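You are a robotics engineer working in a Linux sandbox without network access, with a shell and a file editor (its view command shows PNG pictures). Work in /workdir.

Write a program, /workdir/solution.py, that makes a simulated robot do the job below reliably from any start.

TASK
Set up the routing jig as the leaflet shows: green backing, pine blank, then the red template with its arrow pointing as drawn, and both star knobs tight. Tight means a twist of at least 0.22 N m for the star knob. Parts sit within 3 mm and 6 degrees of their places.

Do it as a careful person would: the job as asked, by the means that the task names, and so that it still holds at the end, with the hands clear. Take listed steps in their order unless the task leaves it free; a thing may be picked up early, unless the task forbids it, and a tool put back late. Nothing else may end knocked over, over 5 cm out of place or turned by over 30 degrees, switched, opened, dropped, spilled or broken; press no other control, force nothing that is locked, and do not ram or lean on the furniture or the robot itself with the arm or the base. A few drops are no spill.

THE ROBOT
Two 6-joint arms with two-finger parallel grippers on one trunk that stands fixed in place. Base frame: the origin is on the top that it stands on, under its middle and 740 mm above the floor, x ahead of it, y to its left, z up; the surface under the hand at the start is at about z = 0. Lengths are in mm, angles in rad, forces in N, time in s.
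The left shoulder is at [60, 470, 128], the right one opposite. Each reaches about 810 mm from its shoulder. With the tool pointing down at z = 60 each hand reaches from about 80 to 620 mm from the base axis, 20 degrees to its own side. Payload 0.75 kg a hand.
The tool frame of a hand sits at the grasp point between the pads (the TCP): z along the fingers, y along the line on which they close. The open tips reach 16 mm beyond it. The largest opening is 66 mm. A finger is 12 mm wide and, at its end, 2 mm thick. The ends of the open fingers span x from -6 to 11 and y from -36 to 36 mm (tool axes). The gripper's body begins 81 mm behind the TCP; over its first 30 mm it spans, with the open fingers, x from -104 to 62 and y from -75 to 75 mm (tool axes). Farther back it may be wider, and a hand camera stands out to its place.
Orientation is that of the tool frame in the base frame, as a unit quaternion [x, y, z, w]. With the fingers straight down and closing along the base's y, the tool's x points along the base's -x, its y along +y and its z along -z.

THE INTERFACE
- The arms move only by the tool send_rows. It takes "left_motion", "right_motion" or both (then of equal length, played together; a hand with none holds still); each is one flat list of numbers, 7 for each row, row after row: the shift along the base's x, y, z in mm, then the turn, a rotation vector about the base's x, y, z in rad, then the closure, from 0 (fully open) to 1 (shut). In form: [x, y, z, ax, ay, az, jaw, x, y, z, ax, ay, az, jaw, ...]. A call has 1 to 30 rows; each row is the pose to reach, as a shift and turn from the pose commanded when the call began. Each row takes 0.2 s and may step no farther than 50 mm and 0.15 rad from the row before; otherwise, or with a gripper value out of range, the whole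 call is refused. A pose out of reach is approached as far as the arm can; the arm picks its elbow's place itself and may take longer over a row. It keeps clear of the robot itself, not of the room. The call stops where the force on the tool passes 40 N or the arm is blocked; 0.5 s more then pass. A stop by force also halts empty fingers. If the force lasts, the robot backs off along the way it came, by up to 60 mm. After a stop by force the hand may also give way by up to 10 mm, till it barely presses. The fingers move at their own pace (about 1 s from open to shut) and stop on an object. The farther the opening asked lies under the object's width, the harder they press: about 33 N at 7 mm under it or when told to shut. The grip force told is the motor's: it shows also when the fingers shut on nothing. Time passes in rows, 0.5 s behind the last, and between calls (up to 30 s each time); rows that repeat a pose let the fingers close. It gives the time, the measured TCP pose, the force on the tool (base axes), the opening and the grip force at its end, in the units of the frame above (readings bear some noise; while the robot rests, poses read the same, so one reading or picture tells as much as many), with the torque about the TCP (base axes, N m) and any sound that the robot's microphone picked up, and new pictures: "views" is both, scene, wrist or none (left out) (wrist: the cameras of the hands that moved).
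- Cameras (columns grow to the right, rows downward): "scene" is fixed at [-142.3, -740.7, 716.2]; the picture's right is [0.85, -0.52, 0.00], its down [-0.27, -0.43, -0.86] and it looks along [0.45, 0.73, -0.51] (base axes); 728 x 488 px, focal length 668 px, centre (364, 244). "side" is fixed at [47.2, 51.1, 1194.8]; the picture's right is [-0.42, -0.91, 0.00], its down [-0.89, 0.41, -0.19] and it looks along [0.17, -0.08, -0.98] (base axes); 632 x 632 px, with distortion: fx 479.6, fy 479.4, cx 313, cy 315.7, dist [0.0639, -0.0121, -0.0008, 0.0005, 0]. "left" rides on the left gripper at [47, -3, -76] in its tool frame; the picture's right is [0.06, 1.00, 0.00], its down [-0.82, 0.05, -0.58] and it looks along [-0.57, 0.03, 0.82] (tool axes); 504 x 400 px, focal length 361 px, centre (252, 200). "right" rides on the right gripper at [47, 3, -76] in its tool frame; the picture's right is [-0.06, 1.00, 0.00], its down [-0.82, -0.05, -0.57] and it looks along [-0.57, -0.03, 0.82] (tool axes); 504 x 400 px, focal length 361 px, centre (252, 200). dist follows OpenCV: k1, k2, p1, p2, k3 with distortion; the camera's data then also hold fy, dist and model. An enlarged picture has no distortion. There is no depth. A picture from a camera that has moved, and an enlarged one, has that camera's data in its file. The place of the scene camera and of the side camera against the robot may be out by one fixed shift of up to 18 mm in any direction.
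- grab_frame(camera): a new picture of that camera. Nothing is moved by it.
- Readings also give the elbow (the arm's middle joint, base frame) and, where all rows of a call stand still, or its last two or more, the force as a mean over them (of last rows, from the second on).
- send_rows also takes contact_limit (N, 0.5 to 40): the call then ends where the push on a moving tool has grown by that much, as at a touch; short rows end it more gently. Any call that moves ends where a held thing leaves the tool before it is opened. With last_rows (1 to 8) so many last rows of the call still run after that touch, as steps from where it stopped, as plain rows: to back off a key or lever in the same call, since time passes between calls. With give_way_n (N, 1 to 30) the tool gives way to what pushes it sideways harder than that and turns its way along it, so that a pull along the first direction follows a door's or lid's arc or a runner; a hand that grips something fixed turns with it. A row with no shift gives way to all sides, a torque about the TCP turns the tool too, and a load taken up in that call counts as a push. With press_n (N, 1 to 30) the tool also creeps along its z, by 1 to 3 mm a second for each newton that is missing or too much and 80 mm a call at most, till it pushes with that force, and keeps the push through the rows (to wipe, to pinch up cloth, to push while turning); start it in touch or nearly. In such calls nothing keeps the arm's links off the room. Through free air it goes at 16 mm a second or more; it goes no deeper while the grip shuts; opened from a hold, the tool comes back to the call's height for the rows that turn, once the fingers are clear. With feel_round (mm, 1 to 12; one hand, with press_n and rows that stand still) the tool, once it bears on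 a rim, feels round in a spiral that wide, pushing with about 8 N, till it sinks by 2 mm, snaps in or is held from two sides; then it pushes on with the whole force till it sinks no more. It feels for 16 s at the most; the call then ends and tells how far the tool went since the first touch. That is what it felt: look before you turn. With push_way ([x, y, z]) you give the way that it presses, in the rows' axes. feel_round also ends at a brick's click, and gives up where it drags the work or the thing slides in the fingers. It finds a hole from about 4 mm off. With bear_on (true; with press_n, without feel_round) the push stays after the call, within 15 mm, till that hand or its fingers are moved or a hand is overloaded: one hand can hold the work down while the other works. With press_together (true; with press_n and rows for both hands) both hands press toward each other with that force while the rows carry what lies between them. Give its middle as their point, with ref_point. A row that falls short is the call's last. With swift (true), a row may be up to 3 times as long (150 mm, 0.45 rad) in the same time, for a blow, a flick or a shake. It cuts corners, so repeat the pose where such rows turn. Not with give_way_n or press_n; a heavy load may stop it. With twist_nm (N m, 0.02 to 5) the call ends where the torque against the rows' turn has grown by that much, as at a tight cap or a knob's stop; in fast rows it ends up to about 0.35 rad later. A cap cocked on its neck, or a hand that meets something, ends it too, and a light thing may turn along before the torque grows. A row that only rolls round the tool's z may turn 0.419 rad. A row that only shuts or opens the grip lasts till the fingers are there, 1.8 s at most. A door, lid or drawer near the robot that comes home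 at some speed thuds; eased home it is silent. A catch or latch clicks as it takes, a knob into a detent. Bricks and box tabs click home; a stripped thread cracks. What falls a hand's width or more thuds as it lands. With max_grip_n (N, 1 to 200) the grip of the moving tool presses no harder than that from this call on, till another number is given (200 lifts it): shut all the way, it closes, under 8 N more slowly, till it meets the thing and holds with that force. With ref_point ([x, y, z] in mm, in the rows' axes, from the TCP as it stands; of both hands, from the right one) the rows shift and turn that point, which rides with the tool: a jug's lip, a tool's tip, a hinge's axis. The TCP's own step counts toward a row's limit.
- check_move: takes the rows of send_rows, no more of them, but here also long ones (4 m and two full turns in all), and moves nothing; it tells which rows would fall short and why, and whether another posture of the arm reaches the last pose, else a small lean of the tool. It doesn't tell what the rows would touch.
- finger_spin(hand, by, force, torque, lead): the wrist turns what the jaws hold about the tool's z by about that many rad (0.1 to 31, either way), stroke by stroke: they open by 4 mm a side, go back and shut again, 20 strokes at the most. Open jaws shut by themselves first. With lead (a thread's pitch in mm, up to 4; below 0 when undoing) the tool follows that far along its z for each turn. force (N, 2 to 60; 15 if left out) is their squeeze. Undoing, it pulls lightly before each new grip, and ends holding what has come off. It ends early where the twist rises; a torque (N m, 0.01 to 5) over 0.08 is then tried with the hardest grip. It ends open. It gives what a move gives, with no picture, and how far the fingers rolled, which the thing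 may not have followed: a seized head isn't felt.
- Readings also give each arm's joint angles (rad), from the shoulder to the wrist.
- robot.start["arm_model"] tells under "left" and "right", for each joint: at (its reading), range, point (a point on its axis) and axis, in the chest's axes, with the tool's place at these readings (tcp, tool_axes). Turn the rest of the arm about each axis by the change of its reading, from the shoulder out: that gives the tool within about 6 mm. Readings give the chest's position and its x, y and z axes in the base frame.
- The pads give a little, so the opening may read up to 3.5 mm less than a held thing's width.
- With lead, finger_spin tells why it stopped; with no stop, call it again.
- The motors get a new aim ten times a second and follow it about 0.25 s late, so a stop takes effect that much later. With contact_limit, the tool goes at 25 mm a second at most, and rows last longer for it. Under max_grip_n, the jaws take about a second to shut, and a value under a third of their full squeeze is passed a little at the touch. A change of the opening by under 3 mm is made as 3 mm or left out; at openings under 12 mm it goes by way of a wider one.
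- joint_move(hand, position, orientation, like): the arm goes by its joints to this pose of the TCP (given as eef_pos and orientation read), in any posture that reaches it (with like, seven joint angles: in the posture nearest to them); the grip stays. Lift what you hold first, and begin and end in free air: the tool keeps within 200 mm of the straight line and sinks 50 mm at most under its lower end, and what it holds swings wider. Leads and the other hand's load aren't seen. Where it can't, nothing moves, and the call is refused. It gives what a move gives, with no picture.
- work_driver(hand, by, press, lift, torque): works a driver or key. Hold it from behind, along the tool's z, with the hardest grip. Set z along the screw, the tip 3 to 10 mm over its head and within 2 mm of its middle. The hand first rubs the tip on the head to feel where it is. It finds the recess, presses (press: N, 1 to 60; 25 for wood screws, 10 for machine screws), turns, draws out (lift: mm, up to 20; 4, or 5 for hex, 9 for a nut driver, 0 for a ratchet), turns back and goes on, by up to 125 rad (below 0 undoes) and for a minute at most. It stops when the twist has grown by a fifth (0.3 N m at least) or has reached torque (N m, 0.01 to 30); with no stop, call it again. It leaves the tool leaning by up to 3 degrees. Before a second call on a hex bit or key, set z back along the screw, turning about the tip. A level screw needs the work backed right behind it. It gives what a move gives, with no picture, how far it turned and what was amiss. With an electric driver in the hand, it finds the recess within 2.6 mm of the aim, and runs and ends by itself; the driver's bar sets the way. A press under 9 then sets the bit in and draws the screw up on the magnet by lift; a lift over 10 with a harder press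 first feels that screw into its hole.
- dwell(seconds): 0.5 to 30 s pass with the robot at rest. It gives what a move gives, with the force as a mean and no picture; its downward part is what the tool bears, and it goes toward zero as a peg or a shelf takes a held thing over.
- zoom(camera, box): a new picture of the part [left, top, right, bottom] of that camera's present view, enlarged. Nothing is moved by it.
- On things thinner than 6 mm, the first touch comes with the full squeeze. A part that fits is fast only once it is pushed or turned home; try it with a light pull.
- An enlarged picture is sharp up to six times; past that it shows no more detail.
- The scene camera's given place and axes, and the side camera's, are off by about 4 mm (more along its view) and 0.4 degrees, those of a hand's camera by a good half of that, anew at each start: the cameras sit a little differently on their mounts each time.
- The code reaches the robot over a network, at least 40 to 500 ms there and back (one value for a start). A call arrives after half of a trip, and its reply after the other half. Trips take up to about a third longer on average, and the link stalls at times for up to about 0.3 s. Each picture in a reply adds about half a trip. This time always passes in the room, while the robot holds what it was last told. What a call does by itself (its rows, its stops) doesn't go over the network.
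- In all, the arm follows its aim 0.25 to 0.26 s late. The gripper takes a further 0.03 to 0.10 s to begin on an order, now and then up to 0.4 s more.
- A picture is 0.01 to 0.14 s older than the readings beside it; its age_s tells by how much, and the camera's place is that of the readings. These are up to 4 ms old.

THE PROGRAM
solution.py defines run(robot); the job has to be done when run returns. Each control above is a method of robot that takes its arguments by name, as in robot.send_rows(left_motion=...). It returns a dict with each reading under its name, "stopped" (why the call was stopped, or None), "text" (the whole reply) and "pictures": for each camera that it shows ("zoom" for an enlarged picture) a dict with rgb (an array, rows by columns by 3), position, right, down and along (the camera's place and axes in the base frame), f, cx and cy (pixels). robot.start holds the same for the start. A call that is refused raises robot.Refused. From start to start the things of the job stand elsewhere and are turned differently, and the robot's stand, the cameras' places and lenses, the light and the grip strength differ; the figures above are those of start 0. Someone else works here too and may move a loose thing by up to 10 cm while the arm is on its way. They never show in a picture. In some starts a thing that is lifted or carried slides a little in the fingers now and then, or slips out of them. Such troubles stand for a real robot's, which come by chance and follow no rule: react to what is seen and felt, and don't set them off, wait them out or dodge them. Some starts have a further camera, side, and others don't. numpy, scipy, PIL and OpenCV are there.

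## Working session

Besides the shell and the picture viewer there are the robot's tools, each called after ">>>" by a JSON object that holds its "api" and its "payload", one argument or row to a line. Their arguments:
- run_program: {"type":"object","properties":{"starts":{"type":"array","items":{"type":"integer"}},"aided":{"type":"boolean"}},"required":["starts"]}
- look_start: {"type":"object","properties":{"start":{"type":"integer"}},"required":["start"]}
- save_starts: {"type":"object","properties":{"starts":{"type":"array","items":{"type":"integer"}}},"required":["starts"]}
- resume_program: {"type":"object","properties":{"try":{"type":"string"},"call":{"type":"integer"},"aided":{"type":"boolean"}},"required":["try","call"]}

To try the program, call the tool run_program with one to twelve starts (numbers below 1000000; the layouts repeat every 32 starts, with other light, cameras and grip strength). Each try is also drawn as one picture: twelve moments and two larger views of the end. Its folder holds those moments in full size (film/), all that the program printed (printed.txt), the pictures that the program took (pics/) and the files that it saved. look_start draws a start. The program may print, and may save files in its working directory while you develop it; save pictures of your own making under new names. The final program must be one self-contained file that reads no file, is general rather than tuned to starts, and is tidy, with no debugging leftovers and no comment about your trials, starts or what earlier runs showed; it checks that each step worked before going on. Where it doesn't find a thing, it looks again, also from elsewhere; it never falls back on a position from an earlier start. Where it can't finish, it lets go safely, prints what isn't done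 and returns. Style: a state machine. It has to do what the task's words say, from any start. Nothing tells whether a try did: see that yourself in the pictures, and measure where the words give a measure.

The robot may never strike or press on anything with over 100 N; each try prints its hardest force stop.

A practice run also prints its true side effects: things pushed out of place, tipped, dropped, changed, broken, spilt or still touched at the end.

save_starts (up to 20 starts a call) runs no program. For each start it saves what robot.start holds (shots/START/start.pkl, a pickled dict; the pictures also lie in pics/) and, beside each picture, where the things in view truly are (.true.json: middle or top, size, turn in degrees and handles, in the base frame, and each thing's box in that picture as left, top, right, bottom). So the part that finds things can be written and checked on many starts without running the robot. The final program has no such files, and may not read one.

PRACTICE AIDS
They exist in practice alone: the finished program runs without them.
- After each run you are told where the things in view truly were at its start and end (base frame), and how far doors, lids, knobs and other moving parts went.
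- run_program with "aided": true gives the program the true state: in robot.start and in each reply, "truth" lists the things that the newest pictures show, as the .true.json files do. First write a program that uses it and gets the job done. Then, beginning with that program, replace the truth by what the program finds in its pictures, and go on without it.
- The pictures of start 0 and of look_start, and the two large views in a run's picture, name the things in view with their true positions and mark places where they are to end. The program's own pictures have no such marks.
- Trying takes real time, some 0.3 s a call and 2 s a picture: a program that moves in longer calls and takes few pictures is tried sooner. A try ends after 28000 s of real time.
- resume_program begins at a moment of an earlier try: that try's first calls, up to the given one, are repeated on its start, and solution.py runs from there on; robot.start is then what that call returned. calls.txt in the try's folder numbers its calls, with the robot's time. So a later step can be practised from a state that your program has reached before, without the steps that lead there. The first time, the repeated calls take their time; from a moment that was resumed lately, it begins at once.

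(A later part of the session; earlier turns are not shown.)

View /workdir/tmp/a.png

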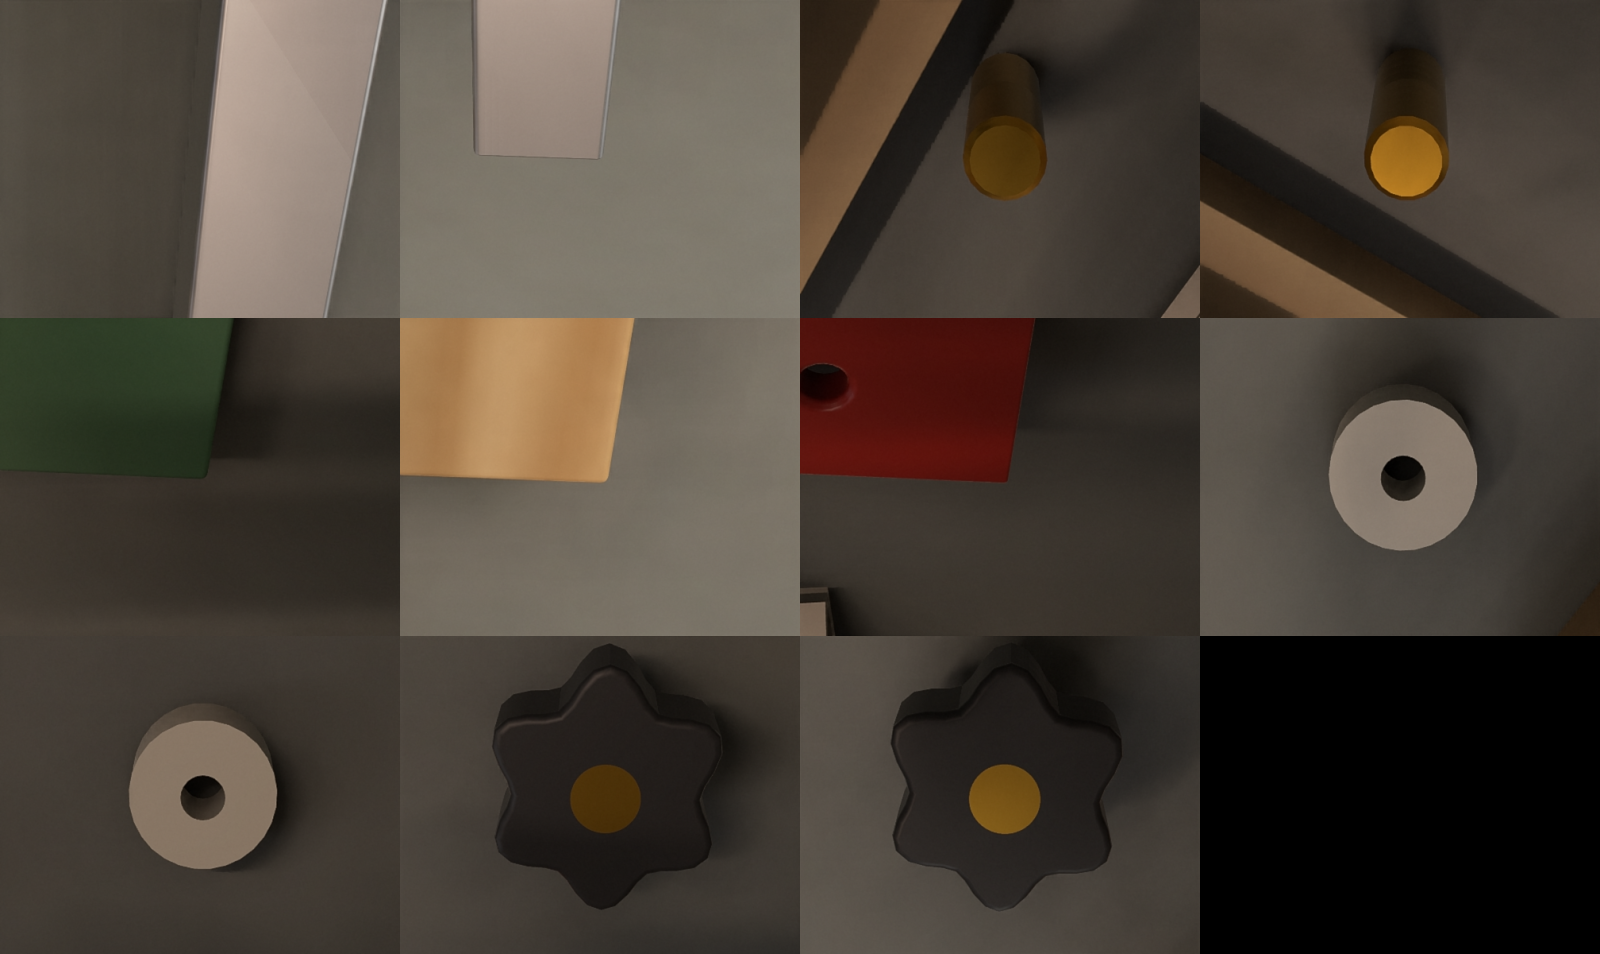

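View /workdir/runs/016_start0/film.png

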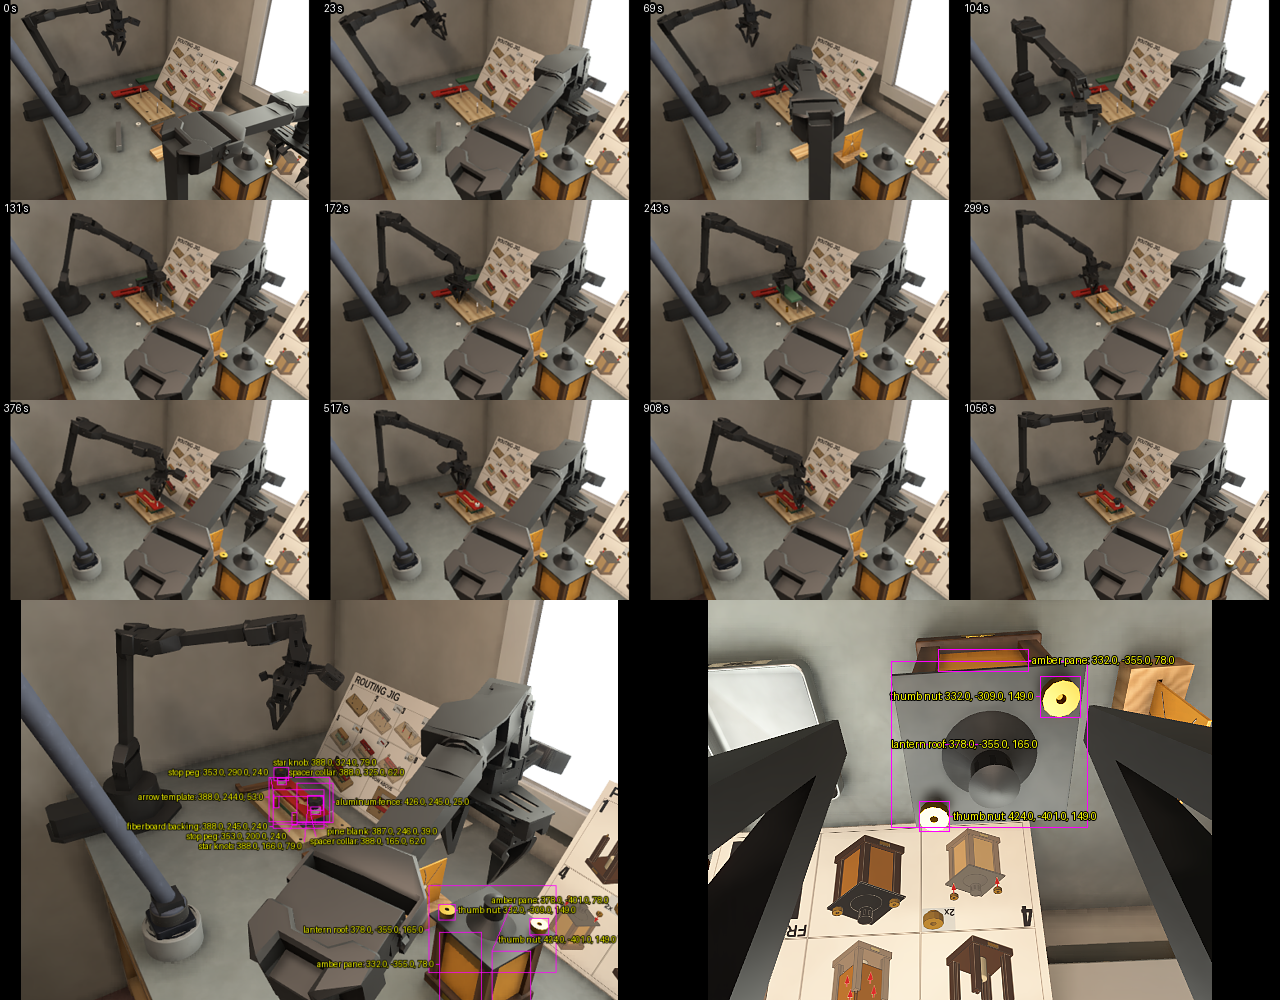

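```bash
cd /workdir && wc -l src/*.py dev/*.py && cat src/70_job.py
```

```text
    96 src/10_geom.py
   240 src/20_arm.py
   271 src/30_view.py
   144 src/40_things.py
   137 src/50_find.py
   110 src/55_detect.py
   291 src/60_plan.py
   392 src/70_job.py
    31 dev/an1.py
     9 dev/an10.py
    12 dev/an11.py
    15 dev/an12.py
    13 dev/an13.py
    11 dev/an14.py
    14 dev/an2.py
    19 dev/an20.py
    27 dev/an21.py
    13 dev/an22.py
    22 dev/an23.py
    13 dev/an24.py
    16 dev/an25.py
    28 dev/an3.py
     9 dev/an4.py
    22 dev/an5.py
     8 dev/an6.py
    12 dev/an7.py
    62 dev/an8.py
    27 dev/an9.py
    11 dev/bases.py
     6 dev/build.py
  1681 dev/core.py
    21 dev/cover.py
    16 dev/devrun.py
     4 dev/ed.py
    32 dev/ef.py
    36 dev/exp2.py
    18 dev/exp3.py
    23 dev/exp4.py
    14 dev/exp5.py
    21 dev/exp6.py
    24 dev/exp7.py
    25 dev/exp8.py
    62 dev/fitbase.py
    30 dev/kin.py
    76 dev/lib.py
    12 dev/logger.py
    10 dev/moves.py
    32 dev/plantest.py
    26 dev/show.py
    15 dev/tools_montage.py
  4259 total

# ----------------------------------------------------------------------------
# The job, as a state machine.
# ----------------------------------------------------------------------------

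class Step:
    """One part's place on the base, and three heights over it: where the part hangs clear,
    where it enters its close fit, and where the fingers let it go."""

    def __init__(self, name, kind, goal, hover, entry, release):
        self.name, self.kind, self.goal = name, kind, goal
        self.hover, self.entry, self.release = hover, entry, release
        self.thing = None


PEG_DEPTH = 12.0


def leaflet_steps():
    """The leaflet's steps in their order. The template's arrow points right when the fence is at the back."""
    right = rot_z(-math.pi / 2)
    sides = ("left", "right")
    return ([Step("fence", FENCE, pose([38.4, 0, 24], right), 26, 11, 0.5)]
            + [Step(side + " peg", PEG, pose([*hole, 40 - PEG_DEPTH]), 27, PEG_DEPTH, 0.5)
               for side, hole in zip(sides, PEG_HOLES)]
            + [Step("backing", BACKING, pose([-0.4, 0, 12], right), 66, 28, 21.5),
               Step("blank", BLANK, pose([-0.4, 0, 31], right), 54, 16, 4),
               Step("template", TEMPLATE, pose([0, 0, 39], right), 38, 26, 1.5)]
            + [Step(side + " collar", COLLAR, pose([*stud, 49]), 30, 18, 1) for side, stud in zip(sides, STUDS)]
            + [Step(side + " knob", KNOB, pose([*stud, 73]), 20, 8, 7) for side, stud in zip(sides, STUDS)])


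# Poses for the first look round: the TCP, then yaw, pitch and roll in degrees.
SURVEY = {
    "left": [((260, 300, 300), -20, 0, 0), ((380, 470, 300), 150, 25, 0), ((330, 260, 230), 80, 5, 0),
             ((300, 330, 220), -100, 0, 0), ((400, 330, 290), -170, 20, 0), ((190, 190, 310), -170, 20, 0),
             ((260, 110, 290), -100, 5, 0)],
    "right": [((400, -130, 280), -110, 25, 0), ((230, -20, 230), 10, 0, 20), ((230, -130, 270), 60, 0, 0),
              ((300, -30, 220), 115, -10, 0), ((380, -70, 240), 170, 10, 0)]}
# Poses over the base, in its frame, from which the left arm is calibrated where it has to be exact.
CLOSE_LOOKS = [((38, 0, 85), 180), ((-35, 45, 85), -90), ((0, 80, 115), 0), ((0, -80, 95), 90)]
PARKED = {"left": pose([300, 450, 290], tool_axes(0)), "right": pose([290, -370, 310], tool_axes(0))}
COUNTS = {TEMPLATE: 1, BACKING: 1, BLANK: 1, FENCE: 1, PEG: 2, COLLAR: 2, KNOB: 2}

State = enum.Enum("State", "SURVEY CHOOSE SEARCH APPROACH GRASP CARRY INSERT TIGHTEN SET_DOWN CHECK "
                           "RECOVER INSPECT FINISH END")


class Job:
    def __init__(self, robot):
        self.robot = robot
        self.arms = self.left, self.right = Arm(robot, "left"), Arm(robot, "right")
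        self.steps = leaflet_steps()
        self.calibration = self.bench = self.step = self.plan = None
        self.held = None        # the pose of the held thing in the tool's frame
        self.parked = set()
        self.troubles = 0
        self.searches = 0

    def run(self):
        state = State.SURVEY
        while state is not State.END:
            note("STATE", state.name, self.step and self.step.name, "t", self.left.reply["time"], self.right.reply["time"])
            try:
                state = getattr(self, state.name.lower())()
            except Stopped as stop:
                print("A move was stopped:", stop)
                state = State.RECOVER
            if self.troubles > 12 and state is not State.END:
                state = State.FINISH

    # --- Moving and looking

    def go(self, arm, tool, opening=None):
        """Bring a hand to a pose through the air, with the other arm out of the way."""
        for other in self.arms:
            if other is not arm and other not in self.parked:
                self.park(other)
        self.parked.discard(arm)
        self.fly(arm, tool, opening)

    def fly(self, arm, tool, opening=None):
        load = None if self.held is None else apply(self.held, self.step.kind.points)
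        solids = self.bench.solids(*([] if load is None else [self.plan.thing]))
        stops = route(arm, tool, solids, max(arm.width, opening or 0), load)
        note("route", len(stops))
        arm.travel(stops, opening)

    def park(self, arm):
        self.fly(arm, PARKED[arm.side], FULL_OPENING)
        self.parked.add(arm)

    def look(self, arm, tag=""):
        self.robot.tag = tag
        return View(arm, arm.picture(), arm.q, arm.width)

    def look_at(self, arm, point, distance, heading=None):
        tool = viewpoint(arm, point, distance, self.bench.solids(), heading)
        if tool is None:
            return []
        self.go(arm, tool, FULL_OPENING)
        return [self.look(arm, "at")]

    def tour(self, arm):
        """Take pictures from all of an arm's survey poses."""
        shots = []
        for place, *angles in SURVEY[arm.side]:
            tool = pose(place, tool_axes(*np.radians(angles)))
            if arm.joints_for(tool, 0.0) is None:
                continue
            if self.bench:
                self.go(arm, tool, FULL_OPENING)
            else:
                arm.travel([arm.joints_for(tool, 0.0)], FULL_OPENING)
            self.robot.tag = "view"
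            shots.append((arm.picture(), arm.q))
        return shots

    def take_stock(self, kind, views, floors):
        """Add the loose things of a kind that the views show, in place of those thought to be there."""
        solids = self.bench.solids(fixed_only=True)
        wanted = COUNTS[kind] - sum(thing.kind is kind and not thing.loose for thing in self.bench.things)
        found = [Thing(kind, level(kind, fit.pose)) for fit in detect(kind, views, solids, floors)[:wanted]]
        for old in [thing for thing in self.bench.things if thing.kind is kind and thing.loose]:
            self.bench.things.remove(old)
            if len(found) < wanted and all(np.linalg.norm((old.pose - new.pose)[:3, 3]) > 15 for new in found):
                found.append(old)
        self.bench.things += found
        note("stock", kind.name, [np.round(apply(t.pose, kind.middle), 1) for t in found])

    def add_fixture(self, kind, place):
        self.bench.things.append(Thing(kind, place))
        self.bench.things[-1].loose = False

    def jig_hulls(self):
        """What stands on the base and may hide its edges."""
        hulls = [apply(self.calibration.base, hull) for hull in BASE.hulls[1:]]
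        return hulls + [apply(step.thing.pose, step.kind.hulls[0]) for step in self.steps if step.thing]

    def measure_held(self, view, doubt=0.25):
        """Find how the thing sits in the fingers, which fix its middle plane: as before, or slid."""
        kind = self.step.kind
        carry = carried(inverse(self.held) @ pose(PAD))
        steady, slid = (Fit(kind, view.tool @ self.held, carry @ spread @ carry.T, [view], tries=60)
                        for spread in (spread_of(doubt, 0.3, doubt, 0.3, doubt, 6 * doubt if kind is KNOB else 0.3),
                                       spread_of(3, 0.5, 2.5, 1, 4, 6 if kind is KNOB else 0.7)))
        fit = slid if slid.merit > steady.merit + 1.5 else steady
        for f in (steady, slid):
            note("held", "*" if f is fit else " ", np.round(six_of(inverse(view.tool) @ f.pose @ inverse(self.held)) * [1, 1, 1, 57.3, 57.3, 57.3], 2),
                 "s%.2f n%.2f m%.1f" % (f.support, f.seen, f.merit), "w", view.arm.width)
        keep(view, kind, fit.pose)
        if fit.support > 0.5:
            self.held = inverse(view.tool) @ fit.pose
        return fit.support > 0.5

    def holding(self):
        return self.plan.grasp.width - 5 < self.plan.arm.width < self.plan.grasp.width + 3

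    def tool_for(self, target):
        """The tool's pose that brings the held thing to a target; a round thing may have any spin."""
        if self.step.kind.round:
            spin = (target @ self.plan.grasp.tool)[:3, :3] @ self.held[:3, :3]
            axis = np.cross(spin[:, 2], target[:3, 2])
            target = pose(target[:3, 3], rot_of(unit(axis) * math.asin(min(np.linalg.norm(axis), 1))) @ spin)
        return target @ inverse(self.held)

    def align(self, arm, tool, points, within, tries=8):
        """Go to a pose, again and again, till the points lie close enough to their places sideways."""
        for count in range(tries):
            arm.line(tool, 12)
            note("align", np.round(six_of(arm.tool @ inverse(pose(tool[:3, 3], tool[:3, :3])))[3:] * 57.3, 2),
                 np.round(arm.tool[:3, 3] - tool[:3, 3], 2), round(arm.miss(tool, points), 2), np.round(arm.force))
            if arm.miss(tool, points) < within * (1 + count / tries) and abs(arm.tool[2, 3] - tool[2, 3]) < 3:
                return

    def lower(self, arm, tool, height):
        """Push down to a height over a pose, and tell how far the hand was held back."""
        arm.line(raised(tool, height), 3, pressing=True)
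        note("down", height, np.round(arm.tool[:3, 3] - raised(tool, height)[:3, 3], 2), np.round(arm.force))
        return arm.tool[2, 3] - tool[2, 3] - height

    # --- The states

    def survey(self):
        """Raise both hands, look round, calibrate on the base, and find all parts."""
        for arm in (self.right, self.left):
            tool, shoulder = arm.tool, arm.chain.shoulder
            out = (tool[:3, 3] - shoulder) * [1, 1, 0]
            up = pose(shoulder * [1, 1, 0] + out * min(1, 400 / np.linalg.norm(out)) + UP * 300, tool[:3, :3])
            stops = [up, PARKED["right"]] if arm is self.right else [up]
            arm.travel([arm.joints_for(stop, 0.0) for stop in stops], FULL_OPENING)
            arm.learn_play()
        self.parked.add(self.right)
        views = learn_camera(self.left, self.tour(self.left))
        self.calibration = Calibration(self.arms, rough_base(views)[1])
        self.calibration.learn(views)
        self.bench = Bench(self.calibration)
        leaflet = find_leaflet(self.calibration.base, views)
        self.add_fixture(LEAFLET, leaflet.pose)
        for place, yaw in CLOSE_LOOKS:
            tool = self.calibration.base @ pose(place, tool_axes(rad(yaw)))
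            q = self.left.joints_for(tool)
            if q is not None and min(clearances(self.left, q, FULL_OPENING, self.bench.solids())) > 5:
                self.go(self.left, tool)
                views.append(self.look(self.left, "low"))
        self.calibration.learn(views)
        more = learn_camera(self.right, self.tour(self.right))
        self.calibration.learn(more)
        views += more
        self.bench.things[0].pose = find_leaflet(self.calibration.base, views).pose
        for fit in detect(HOLDER, views, self.bench.solids(), [0])[:1]:
            self.add_fixture(HOLDER, level(HOLDER, fit.pose))
        for kind in COUNTS:
            self.take_stock(kind, views, [12 if kind is TEMPLATE else 0])
        for thing in list(self.bench.things):
            if thing.kind is TEMPLATE:
                self.add_fixture(REST, raised(thing.pose, -TEMPLATE.height))
        note("calib", np.round(self.calibration.base[:2, 3], 1), len(self.calibration.sightings), self.left.play, self.right.play)
        return State.CHOOSE

    def choose(self):
        """Plan the first step that is still to do."""
        self.step = next((step for step in self.steps if not step.thing), None)
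        if self.step is None:
            return State.INSPECT
        plans = [Planner(self.bench, thing, self.step).plan() for thing in self.bench.things
                 if thing.kind is self.step.kind and thing.loose]
        if not any(plans):
            return State.SEARCH
        self.plan = min(filter(None, plans), key=lambda plan: plan.cost)
        self.plan.thing.pose = self.plan.seen_as
        note("plan", self.plan.arm.side, round(self.plan.cost, 2), self.plan.installs, np.round(self.plan.seen_as[:3, 3]),
             np.round(self.plan.grasp.tool[:3, 3], 1), np.round(self.plan.target[:3, 3]))
        return State.APPROACH

    def search(self):
        """Look for the step's part: first round where it was last, then all over the bench."""
        self.troubles += 1
        kind, plan = self.step.kind, self.plan
        if plan and plan.thing.kind is kind and plan.thing not in self.bench.things and plan.thing.loose:
            count = len(self.bench.things)
            self.plan = None
            self.take_stock(kind, self.look_at(plan.arm, plan.thing.pose[:3, 3] * [1, 1, 0], 330), [0, 19])
            if len(self.bench.things) > count:
                return State.CHOOSE
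        views = [View(arm, picture, q, FULL_OPENING) for arm in self.arms for picture, q in self.tour(arm)]
        for other in COUNTS:
            self.take_stock(other, views, [0, 12, 19] if other in (kind, TEMPLATE) else [0])
        return State.CHOOSE

    def sight_part(self, spread):
        """Measure the planned part from where the hand is; forget it if it is not there."""
        plan, kind = self.plan, self.step.kind
        view = self.look(plan.arm, "near")
        fit = Fit(kind, plan.thing.pose, spread, [view], tries=40)
        note("near", np.round(six_of(inverse(plan.thing.pose) @ fit.pose) * [1, 1, 1, 57.3, 57.3, 57.3], 2), "s%.2f n%.2f" % (fit.support, fit.seen))
        keep(view, kind, fit.pose)
        devzoom(self, view, kind, fit.pose)
        if fit.support < 0.55:
            self.bench.things.remove(plan.thing)
            return False
        plan.thing.pose = fit.pose if not kind.round else level(kind, fit.pose)
        return True

    def approach(self):
        """Hover over the part and measure it from near by."""
        plan = self.plan
        self.go(plan.arm, plan.thing.pose @ plan.grasp.tool @ pose(-UP * APPROACH), FULL_OPENING)
        tilt = 0.7 if lean_of(plan.thing.pose) < 0.01 else 2.5
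        if not self.sight_part(spread_of(2, 2, 0.8, tilt, tilt, 8 if self.step.kind is KNOB else 2)):
            return State.SEARCH
        return State.GRASP

    def grasp(self):
        """Lower the fingers round the part, shut them and lift it."""
        plan, arm = self.plan, self.plan.arm
        tool = plan.thing.pose @ plan.grasp.tool
        depth = max(16 - apply(inverse(tool) @ plan.thing.pose, self.step.kind.hulls[0])[:, 2].min(), 0)
        ready = tool @ pose(-UP * min(depth + 5, 25))
        arm.line(ready, 12, opening=plan.grasp.opening)
        if arm.miss(ready, [PAD]) > 0.8:
            arm.line(ready @ pose(UP * 2))
        arm.line(tool, 8)
        if np.linalg.norm(apply(arm.tool, PAD) - apply(tool, PAD)) > 0.9:
            arm.line(tool)
        note("at grasp", np.round(six_of(inverse(tool) @ arm.tool) * [1, 1, 1, 57.3, 57.3, 57.3], 2), np.round(arm.force))
        arm.grip(0)
        note("shut", arm.width, np.round(six_of(inverse(tool) @ arm.tool) * [1, 1, 1, 57.3, 57.3, 57.3], 2))
        if not self.holding():
            self.troubles += 1
            arm.grip(plan.grasp.opening)
            arm.line(tool @ pose(-UP * APPROACH))
            return State.APPROACH
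        self.held = inverse(plan.grasp.tool)
        self.held[:3, 3] += (inverse(arm.tool) @ plan.thing.pose - self.held)[:3, 3] * [1, 0, 1]
        arm.line(raised(arm.tool, 16), 6, rest=0, relax=False)
        arm.line(raised(tool, 40))
        self.measure_held(self.look(arm, "lifted"), 0.6)
        return State.CARRY

    def carry(self):
        plan = self.plan
        self.go(plan.arm, self.tool_for(raised(plan.target, self.step.hover if plan.installs else 25)))
        if not self.holding():
            return State.RECOVER
        return State.INSERT if plan.installs else State.SET_DOWN

    def let_go(self, height):
        arm = self.plan.arm
        self.plan.thing.pose, self.held = arm.tool @ self.held, None
        arm.grip(self.plan.grasp.opening)
        arm.line(arm.tool @ pose(-UP * height), 12)

    def set_down(self):
        """Stand the part on a free spot, to take it again with another grasp or the other hand."""
        plan, arm = self.plan, self.plan.arm
        self.measure_held(self.look(arm, "hover"))
        tool = self.tool_for(plan.target)
        arm.line(raised(tool, 4), 12)
        arm.line(raised(tool, -1.5), 3)
        note("set", np.round(arm.tool[:3, 3] - tool[:3, 3], 2), np.round(arm.force))
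        self.let_go(APPROACH)
        plan.thing.pose = level(self.step.kind, plan.thing.pose)
        return State.CHOOSE

    def insert(self):
        """Line the part up with its place and lower it in; feel round for the way in if it sits on a rim."""
        plan, arm, step, kind = self.plan, self.left, self.step, self.step.kind
        for attempt in range(3):
            self.measure_held(self.look(arm, "hover"))
            tool = self.tool_for(plan.target)
            ends = apply(self.held, [[x * kind.size[0] * (not kind.round), 0, -kind.height] for x in (-0.4, 0.4)])
            if step.hover - step.entry > 25:
                self.align(arm, raised(tool, step.hover - 6), ends, 0.9)
            self.align(arm, raised(tool, step.entry + 3), ends, 0.45)
            inside = step.entry - 4
            if kind not in (BACKING, BLANK) or self.lower(arm, tool, max(step.release, step.entry - 8)) > 3:
                arm.feel(3 + attempt, 8)
                note("felt", arm.tool[:3, 3] - tool[:3, 3], np.round(arm.force))
            if arm.tool[2, 3] - tool[2, 3] < inside or kind is KNOB:
                if arm.tool[2, 3] - tool[2, 3] > step.release + 2 and kind in (BACKING, BLANK):
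                    self.lower(arm, tool, step.release)
                self.measure_held(self.look(arm, "down"))
                note("reached", np.round(six_of(inverse(plan.target) @ arm.tool @ self.held) * [1, 1, 1, 57.3, 57.3, 57.3], 2))
                if kind is KNOB:
                    return State.TIGHTEN
                self.let_go(step.hover - step.release + 15)
                return State.CHECK
            arm.line(raised(tool, step.hover))
        self.troubles += 20
        return State.FINISH

    def tighten(self):
        arm = self.left
        for _ in range(4):
            reply = self.robot.finger_spin(hand="left", by=31, force=20, torque=0.35, lead=1.0)
            arm.read(reply)
            note("spin", reply["text"], arm.tool[:3, 3] - self.plan.target[:3, 3])
            self.look(arm, "spun")
            if "twist" in reply["text"].split("\n")[0]:
                break
        arm.opening, arm.wind = self.plan.grasp.opening, np.zeros(6)
        self.let_go(40)
        return State.CHECK

    def check(self):
        """See that the part lies in its place."""
        plan, step = self.plan, self.step
        self.left.grip(FULL_OPENING)
        view = self.look(self.left, "placed")
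        fit = Fit(step.kind, plan.target, spread_of(1.5, 1.5, 3, 2, 2, 20 if step.kind is KNOB else 1), [view], tries=60)
        note("placed", np.round(six_of(inverse(plan.target) @ fit.pose) * [1, 1, 1, 57.3, 57.3, 57.3], 2), "s%.2f n%.2f" % (fit.support, fit.seen))
        keep(view, step.kind, fit.pose)
        plan.thing.pose, plan.thing.loose, step.thing = plan.target, False, plan.thing
        return State.CHOOSE

    def recover(self):
        self.troubles += 20
        return State.FINISH

    def inspect(self):
        self.look_at(self.left, apply(self.calibration.base, [0, 0, 30]), 300)
        return State.FINISH

    def finish(self):
        undone = [step.name for step in self.steps if not step.thing]
        print("Not done: " + ", ".join(undone) if undone else "The jig is set up.")
        return State.END


def run(robot):
    Job(robot).run()
```

```bash
cd /workdir && cat src/10_geom.py src/20_arm.py
```

```text
import copy
import enum
import itertools
import math

import cv2
import numpy as np
from scipy.spatial.transform import Rotation

# ----------------------------------------------------------------------------
# Geometry. A pose is a 4 x 4 matrix; lengths are in mm, angles in rad.
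# ----------------------------------------------------------------------------

UP = np.array([0.0, 0.0, 1.0])
TOOL_DOWN = np.diag([-1.0, 1.0, -1.0])
rad = math.radians


def rot_x(a):
    c, s = math.cos(a), math.sin(a)
    return np.array([[1, 0, 0], [0, c, -s], [0, s, c]])


def rot_y(a):
    c, s = math.cos(a), math.sin(a)
    return np.array([[c, 0, s], [0, 1, 0], [-s, 0, c]])


def rot_z(a):
    c, s = math.cos(a), math.sin(a)
    return np.array([[c, -s, 0], [s, c, 0], [0, 0, 1]])


def rot_of(vector):
    return cv2.Rodrigues(np.asarray(vector, float))[0]


def vector_of(rotation):
    return Rotation.from_matrix(rotation).as_rotvec()


def pose(position=(0, 0, 0), rotation=None):
    m = np.eye(4)
    m[:3, 3] = position
    if rotation is not None:
        m[:3, :3] = rotation
    return m


def inverse(m):
    return pose(-m[:3, :3].T @ m[:3, 3], m[:3, :3].T)


def apply(m, points):
    return np.asarray(points, float) @ m[:3, :3].T + m[:3, 3]


def nudge(six):
    """The pose of a shift (first three) and a rotation vector (last three)."""
    return pose(six[:3], rot_of(six[3:]))


def six_of(m):
    return np.r_[m[:3, 3], vector_of(m[:3, :3])]


def shifted(m, shift):
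    return pose(shift) @ m


def raised(m, height):
    return shifted(m, UP * height)


def yaw_of(m):
    return math.atan2(m[1, 0], m[0, 0])


def lean_of(m):
    """The angle between a pose's z axis and the vertical."""
    return math.acos(np.clip(m[2, 2], -1, 1))


def wrap(angle, period=2 * math.pi):
    return (angle + period / 2) % period - period / 2


def unit(v):
    v = np.asarray(v, float)
    return v / np.maximum(np.linalg.norm(v, axis=-1, keepdims=True), 1e-9)


def tool_axes(yaw, pitch=0.0, roll=0.0):
    """Fingers down, turned by yaw; a pitch above 0 swings them to the camera's side."""
    return rot_z(yaw) @ rot_y(pitch) @ rot_x(roll) @ TOOL_DOWN


# ----------------------------------------------------------------------------
# The arm: kinematics, and moves that allow for its sag and friction.
# ----------------------------------------------------------------------------

JOINTS = [0, 1, 3, 4, 5, 6]
FULL_OPENING = 66.0
HEADINGS = (-1.13, 1.325)   # beyond these readings of the first joint the robot's own guard halts the arm


class Stopped(Exception):
    """A move ended early: the arm met something, or its load left the fingers."""


class Chain:
    """Closed-form kinematics of one arm, with the sizes that the robot tells."""

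    def __init__(self, model, chest):
        points = np.array(model["point"]) + chest
        self.shoulder = points[1]
        self.sign = math.copysign(1, model["axis"][0][2])
        self.upper = np.linalg.norm(points[3] - points[1])
        self.fore = np.linalg.norm(points[5] - points[3])
        self.hand = np.linalg.norm(np.array(model["tcp"]) + chest - points[5])
        upper = rot_z(-self.sign * model["at"][0]) @ (points[3] - points[1])
        self.crank = math.atan2(upper[0], upper[2]) - model["at"][1]
        self.limits = np.array(model["range"])[JOINTS]

    def links(self, q):
        """The elbow, the wrist and the tool's pose."""
        s = self.sign
        turn = rot_z(s * q[0])
        elbow = self.shoulder + turn @ rot_y(q[1] + self.crank)[:, 2] * self.upper
        fore = turn @ rot_y(q[1] + q[2])
        wrist = elbow + fore[:, 2] * self.fore
        axes = fore @ rot_z(s * q[3]) @ rot_y(q[4]) @ rot_z(s * q[5])
        return elbow, wrist, pose(wrist + axes[:, 2] * self.hand, axes)

    def forward(self, q):
        return self.links(q)[2]

    def solve(self, tool):
        """The joint angles of a tool pose, or None where the arm is too short."""
        s = self.sign
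        w = tool[:3, 3] - tool[:3, 2] * self.hand - self.shoulder
        heading, out = math.atan2(w[1], w[0]), math.hypot(w[0], w[1])
        cosine = (w @ w - self.upper ** 2 - self.fore ** 2) / (2 * self.upper * self.fore)
        if abs(cosine) > 1:
            return None
        bend = math.acos(cosine)
        upper = math.atan2(out, w[2]) - math.atan2(
            self.fore * math.sin(bend), self.upper + self.fore * cosine)
        r = (rot_z(heading) @ rot_y(upper + bend)).T @ tool[:3, :3]
        return np.array([s * heading, upper - self.crank, bend + self.crank,
                         s * math.atan2(r[1, 2], r[0, 2]), math.acos(np.clip(r[2, 2], -1, 1)),
                         s * math.atan2(r[2, 1], -r[2, 0])])

    def sag(self, q):
        """How far the arm's own weight draws each joint from its command."""
        elbow, wrist, tool = self.links(q)
        out = rot_z(self.sign * q[0])[:, 0]
        hand = tool[:3, 3] - 125 * tool[:3, 2] - 15 * tool[:3, 0]
        beyond_elbow = ((wrist - elbow) / 2 + hand - elbow) @ out
        beyond_shoulder = beyond_elbow + 2.8 * (elbow - self.shoulder) @ out
        return np.array([0, 2.2e-5 * beyond_shoulder, 2.2e-5 * beyond_elbow, 0, 0, 0])


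class Arm:
    """One arm. Its methods take and give true poses, not those that the motors read."""

    def __init__(self, robot, side):
        self.robot, self.side = robot, side
        self.chain = Chain(robot.start["arm_model"][side], np.array(robot.start["chest position"]))
        self.offset = np.zeros(6)       # true joint angles less the readings
        self.play = np.array([4.0, 10.0, 8.0, 2.5, 2.0, 6.0]) / 1000
        self.wind = np.zeros(6)         # how far each command leads its joint
        self.opening = FULL_OPENING
        self.grey = np.zeros(3)         # the bench's colour in this hand's camera
        self.read(robot.start)
        self.mount = inverse(self.tool) @ told_pose(robot.start["pictures"][side])
        self.first_mount = self.mount   # the camera's pose in the tool's frame, before calibration

    def read(self, reply):
        """Take in a reply. The joint angles are coarse and the told axes noisy: blend them."""
        q = np.array(reply[self.side + "_joint angles"])[JOINTS]
        told = pose(reply[self.side + "_eef_pos"],
                    Rotation.from_quat(reply[self.side + "_orientation"]).as_matrix())
        back = inverse(self.chain.forward(q))
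        slope = np.array([six_of(back @ self.chain.forward(q + step)) for step in np.eye(6) * 1e-4]).T / 1e-4
        weight = 1 / np.array([0.12, 0.12, 0.12, 0.002, 0.002, 0.002])
        self.q = q + np.linalg.lstsq(np.vstack([slope * weight[:, None], np.eye(6) / 0.0007]),
                                     np.r_[six_of(back @ told) * weight, np.zeros(6)], rcond=None)[0]
        self.reply = reply
        self.width = reply[self.side + "_grip_width"]
        self.force = np.array(reply[self.side + "_force"])

    @property
    def tool(self):
        return self.chain.forward(self.q + self.offset)

    def joints_for(self, tool, margin=0.06):
        """The readings at which the tool truly has this pose; None if out of range."""
        q = self.chain.solve(tool)
        if q is None:
            return None
        q = q - self.offset
        low, high = self.chain.limits.T
        awkward = (q[2] - self.chain.crank < 0.25 or q[4] < 0.25 or abs(q[3]) > 1.7
                   or not HEADINGS[0] + margin / 5 < q[0] < HEADINGS[1] - margin / 5)
        return None if awkward or (q < low + margin).any() or (q > high - margin).any() else q

    @property
    def command(self):
        return self.chain.forward(self.q + self.wind - self.chain.sag(self.q))

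    def may_go(self, tool, opening):
        """Whether the robot's guard lets the hand come down to this pose."""
        close = [np.linalg.norm((tool[:3, 3] - middle)[:2]) < reach
                 for middle, reach in ((self.chain.shoulder, 260), (np.zeros(3), 170))]
        if not any(close):
            return True
        goal, first, rows = self.joints_for(tool, 0.0), self.command, []
        clear = self.joints_for(pose(self.chain.shoulder * [1, 1, 0] + [330, 0, 250], tool_axes(0)), 0.0)
        clear[[0, 5]] = goal[[0, 5]]
        for q in self.swing(self.q, clear, 120.0) + self.swing(clear, goal, 60.0):
            aim = self.chain.forward(q)
            rows += [*(aim - first)[:3, 3], *vector_of(aim[:3, :3] @ first[:3, :3].T), 1 - opening / FULL_OPENING]
        reply = self.robot.check_move(**{self.side + "_motion": [float(v) for v in rows]})
        return "fall short" not in reply["text"]

    def follow(self, path, opening=None, rest=1, relax=True, pressing=False, **options):
        """Run through a list of joint readings, each joint's command leading it by its friction.

        With relax, a last row takes that lead back, so that the joints do not creep on.
        With pressing, the hand may be held back by what it touches.
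        """
        opening = self.opening if opening is None else opening
        jaw = float(np.clip(1 - opening / FULL_OPENING, 0, 1))
        previous, wind, commands = self.q, self.wind, []
        first = last = self.command
        for q in path:
            wind = np.clip(wind + self.play * (q - previous) / 0.0005, -self.play, self.play)
            commands.append(q + wind - self.chain.sag(q))
            previous = q
        commands += commands[-1:] * rest + [commands[-1] - wind] * relax
        rows = []
        for command in commands:
            aim = self.chain.forward(command)
            shift, turn = aim[:3, 3] - last[:3, 3], vector_of(last[:3, :3].T @ aim[:3, :3])
            parts = math.ceil(max(np.linalg.norm(shift) / 48, np.linalg.norm(turn) / 0.145, 1))
            for t in np.arange(1, parts + 1) / parts:
                rows += [*(last[:3, 3] + shift * t - first[:3, 3]),
                         *vector_of(last[:3, :3] @ rot_of(turn * t) @ first[:3, :3].T), jaw]
            last = aim
        reply = self.robot.send_rows(**{self.side + "_motion": [float(v) for v in rows],
                                        "views": "none", **options})
        self.opening = opening
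        self.read(reply)
        lead = wind + previous - self.q
        self.wind = (lead if pressing else np.clip(lead, -self.play, self.play)) - wind * relax
        if reply["stopped"] or "out of reach" in reply["text"]:
            self.wind = self.chain.sag(self.q)
            raise Stopped(reply["stopped"] or "out of reach")
        return reply

    def feel(self, width, force):
        """Press down, feel round for a hole, and push on till the hand sinks no more."""
        try:
            self.follow([self.q], rest=0, relax=False, press_n=force, feel_round=width, push_way=[0, 0, -1])
        except Stopped as stop:
            note("feel", stop)

    def learn_play(self):
        """Rock all joints to and fro to learn how far friction lets each one trail."""
        middle, swing = self.q, np.array([1, -1, -1, 1, 1, 1]) * 0.02
        misses = []
        for way in (1, -1, 1, -1):
            goal = middle + way * swing
            self.follow([self.q + (goal - self.q) * t for t in (1 / 3, 2 / 3, 1)], relax=False)
            misses.append((goal - self.q) * np.sign(way * swing))
        before = self.play
        self.play = np.clip(before + np.mean(misses[1:], axis=0) / 2, 0.0005, 0.03)
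        self.wind = -np.sign(swing) * self.play

    def swing(self, start, goal, step=40.0):
        """The joint readings along a way that swings round the shoulder."""
        chain, ends = self.chain, []
        for q in (start, goal):
            m, back = chain.forward(q), rot_z(-chain.sign * q[0])
            ends.append((back @ (m[:3, 3] - chain.shoulder), back @ m[:3, :3] @ rot_z(-chain.sign * q[5])))
        lean, change = vector_of(ends[0][1].T @ ends[1][1]), goal - start
        length = math.hypot(change[0] * max(ends[0][0][0], ends[1][0][0]), np.linalg.norm(ends[1][0] - ends[0][0]))
        turn = math.hypot(change[0] - change[5], np.linalg.norm(lean))
        count = math.ceil(max(length, turn * 320, 1) / step)
        path = []
        for t in np.arange(1, count + 1) / count:
            q = start + t * change
            heading = rot_z(chain.sign * q[0])
            between = chain.solve(pose(chain.shoulder + heading @ (ends[0][0] * (1 - t) + ends[1][0] * t),
                                       heading @ ends[0][1] @ rot_of(lean * t) @ rot_z(chain.sign * q[5])))
            if between is not None:
                between[5] = q[5] + wrap(between[5] - q[5])
            path.append(q if between is None else between)
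        return path

    def travel(self, stops, opening=None):
        """Go through free air by way of some joint readings."""
        path, start = [], self.q
        for goal in stops:
            path += self.swing(start, goal) + [goal]
            start = goal
        while len(path) > 18:
            self.follow(path[:15], opening, rest=0, relax=False)
            path = path[15:]
        return self.follow(path, opening, rest=0)

    def line(self, tool, speed=15.0, **options):
        """Move straight to a pose, by at most speed mm a row."""
        start = self.tool
        shift, turn = tool[:3, 3] - start[:3, 3], vector_of(start[:3, :3].T @ tool[:3, :3])
        count = min(24, math.ceil(max(np.linalg.norm(shift) / speed, np.linalg.norm(turn) / 0.08, 1)))
        path = [self.chain.solve(pose(start[:3, 3] + shift * t, start[:3, :3] @ rot_of(turn * t)))
                for t in np.arange(1, count + 1) / count]
        return self.follow([q - self.offset for q in path if q is not None] or [self.q], **options)

    def miss(self, tool, points):
        """How far points that ride with the tool lie sideways from their places at this pose."""
        return np.linalg.norm((apply(self.tool, points) - apply(tool, points))[:, :2], axis=1).max()

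    def grip(self, opening):
        return self.follow([self.q], opening, rest=2, relax=False)

    def picture(self):
        return self.robot.grab_frame(camera=self.side)["pictures"][self.side]


def told_pose(picture):
    u, _, vt = np.linalg.svd(np.array([picture[k] for k in ("right", "down", "along")]).T)
    return pose(picture["position"], u @ vt)
```

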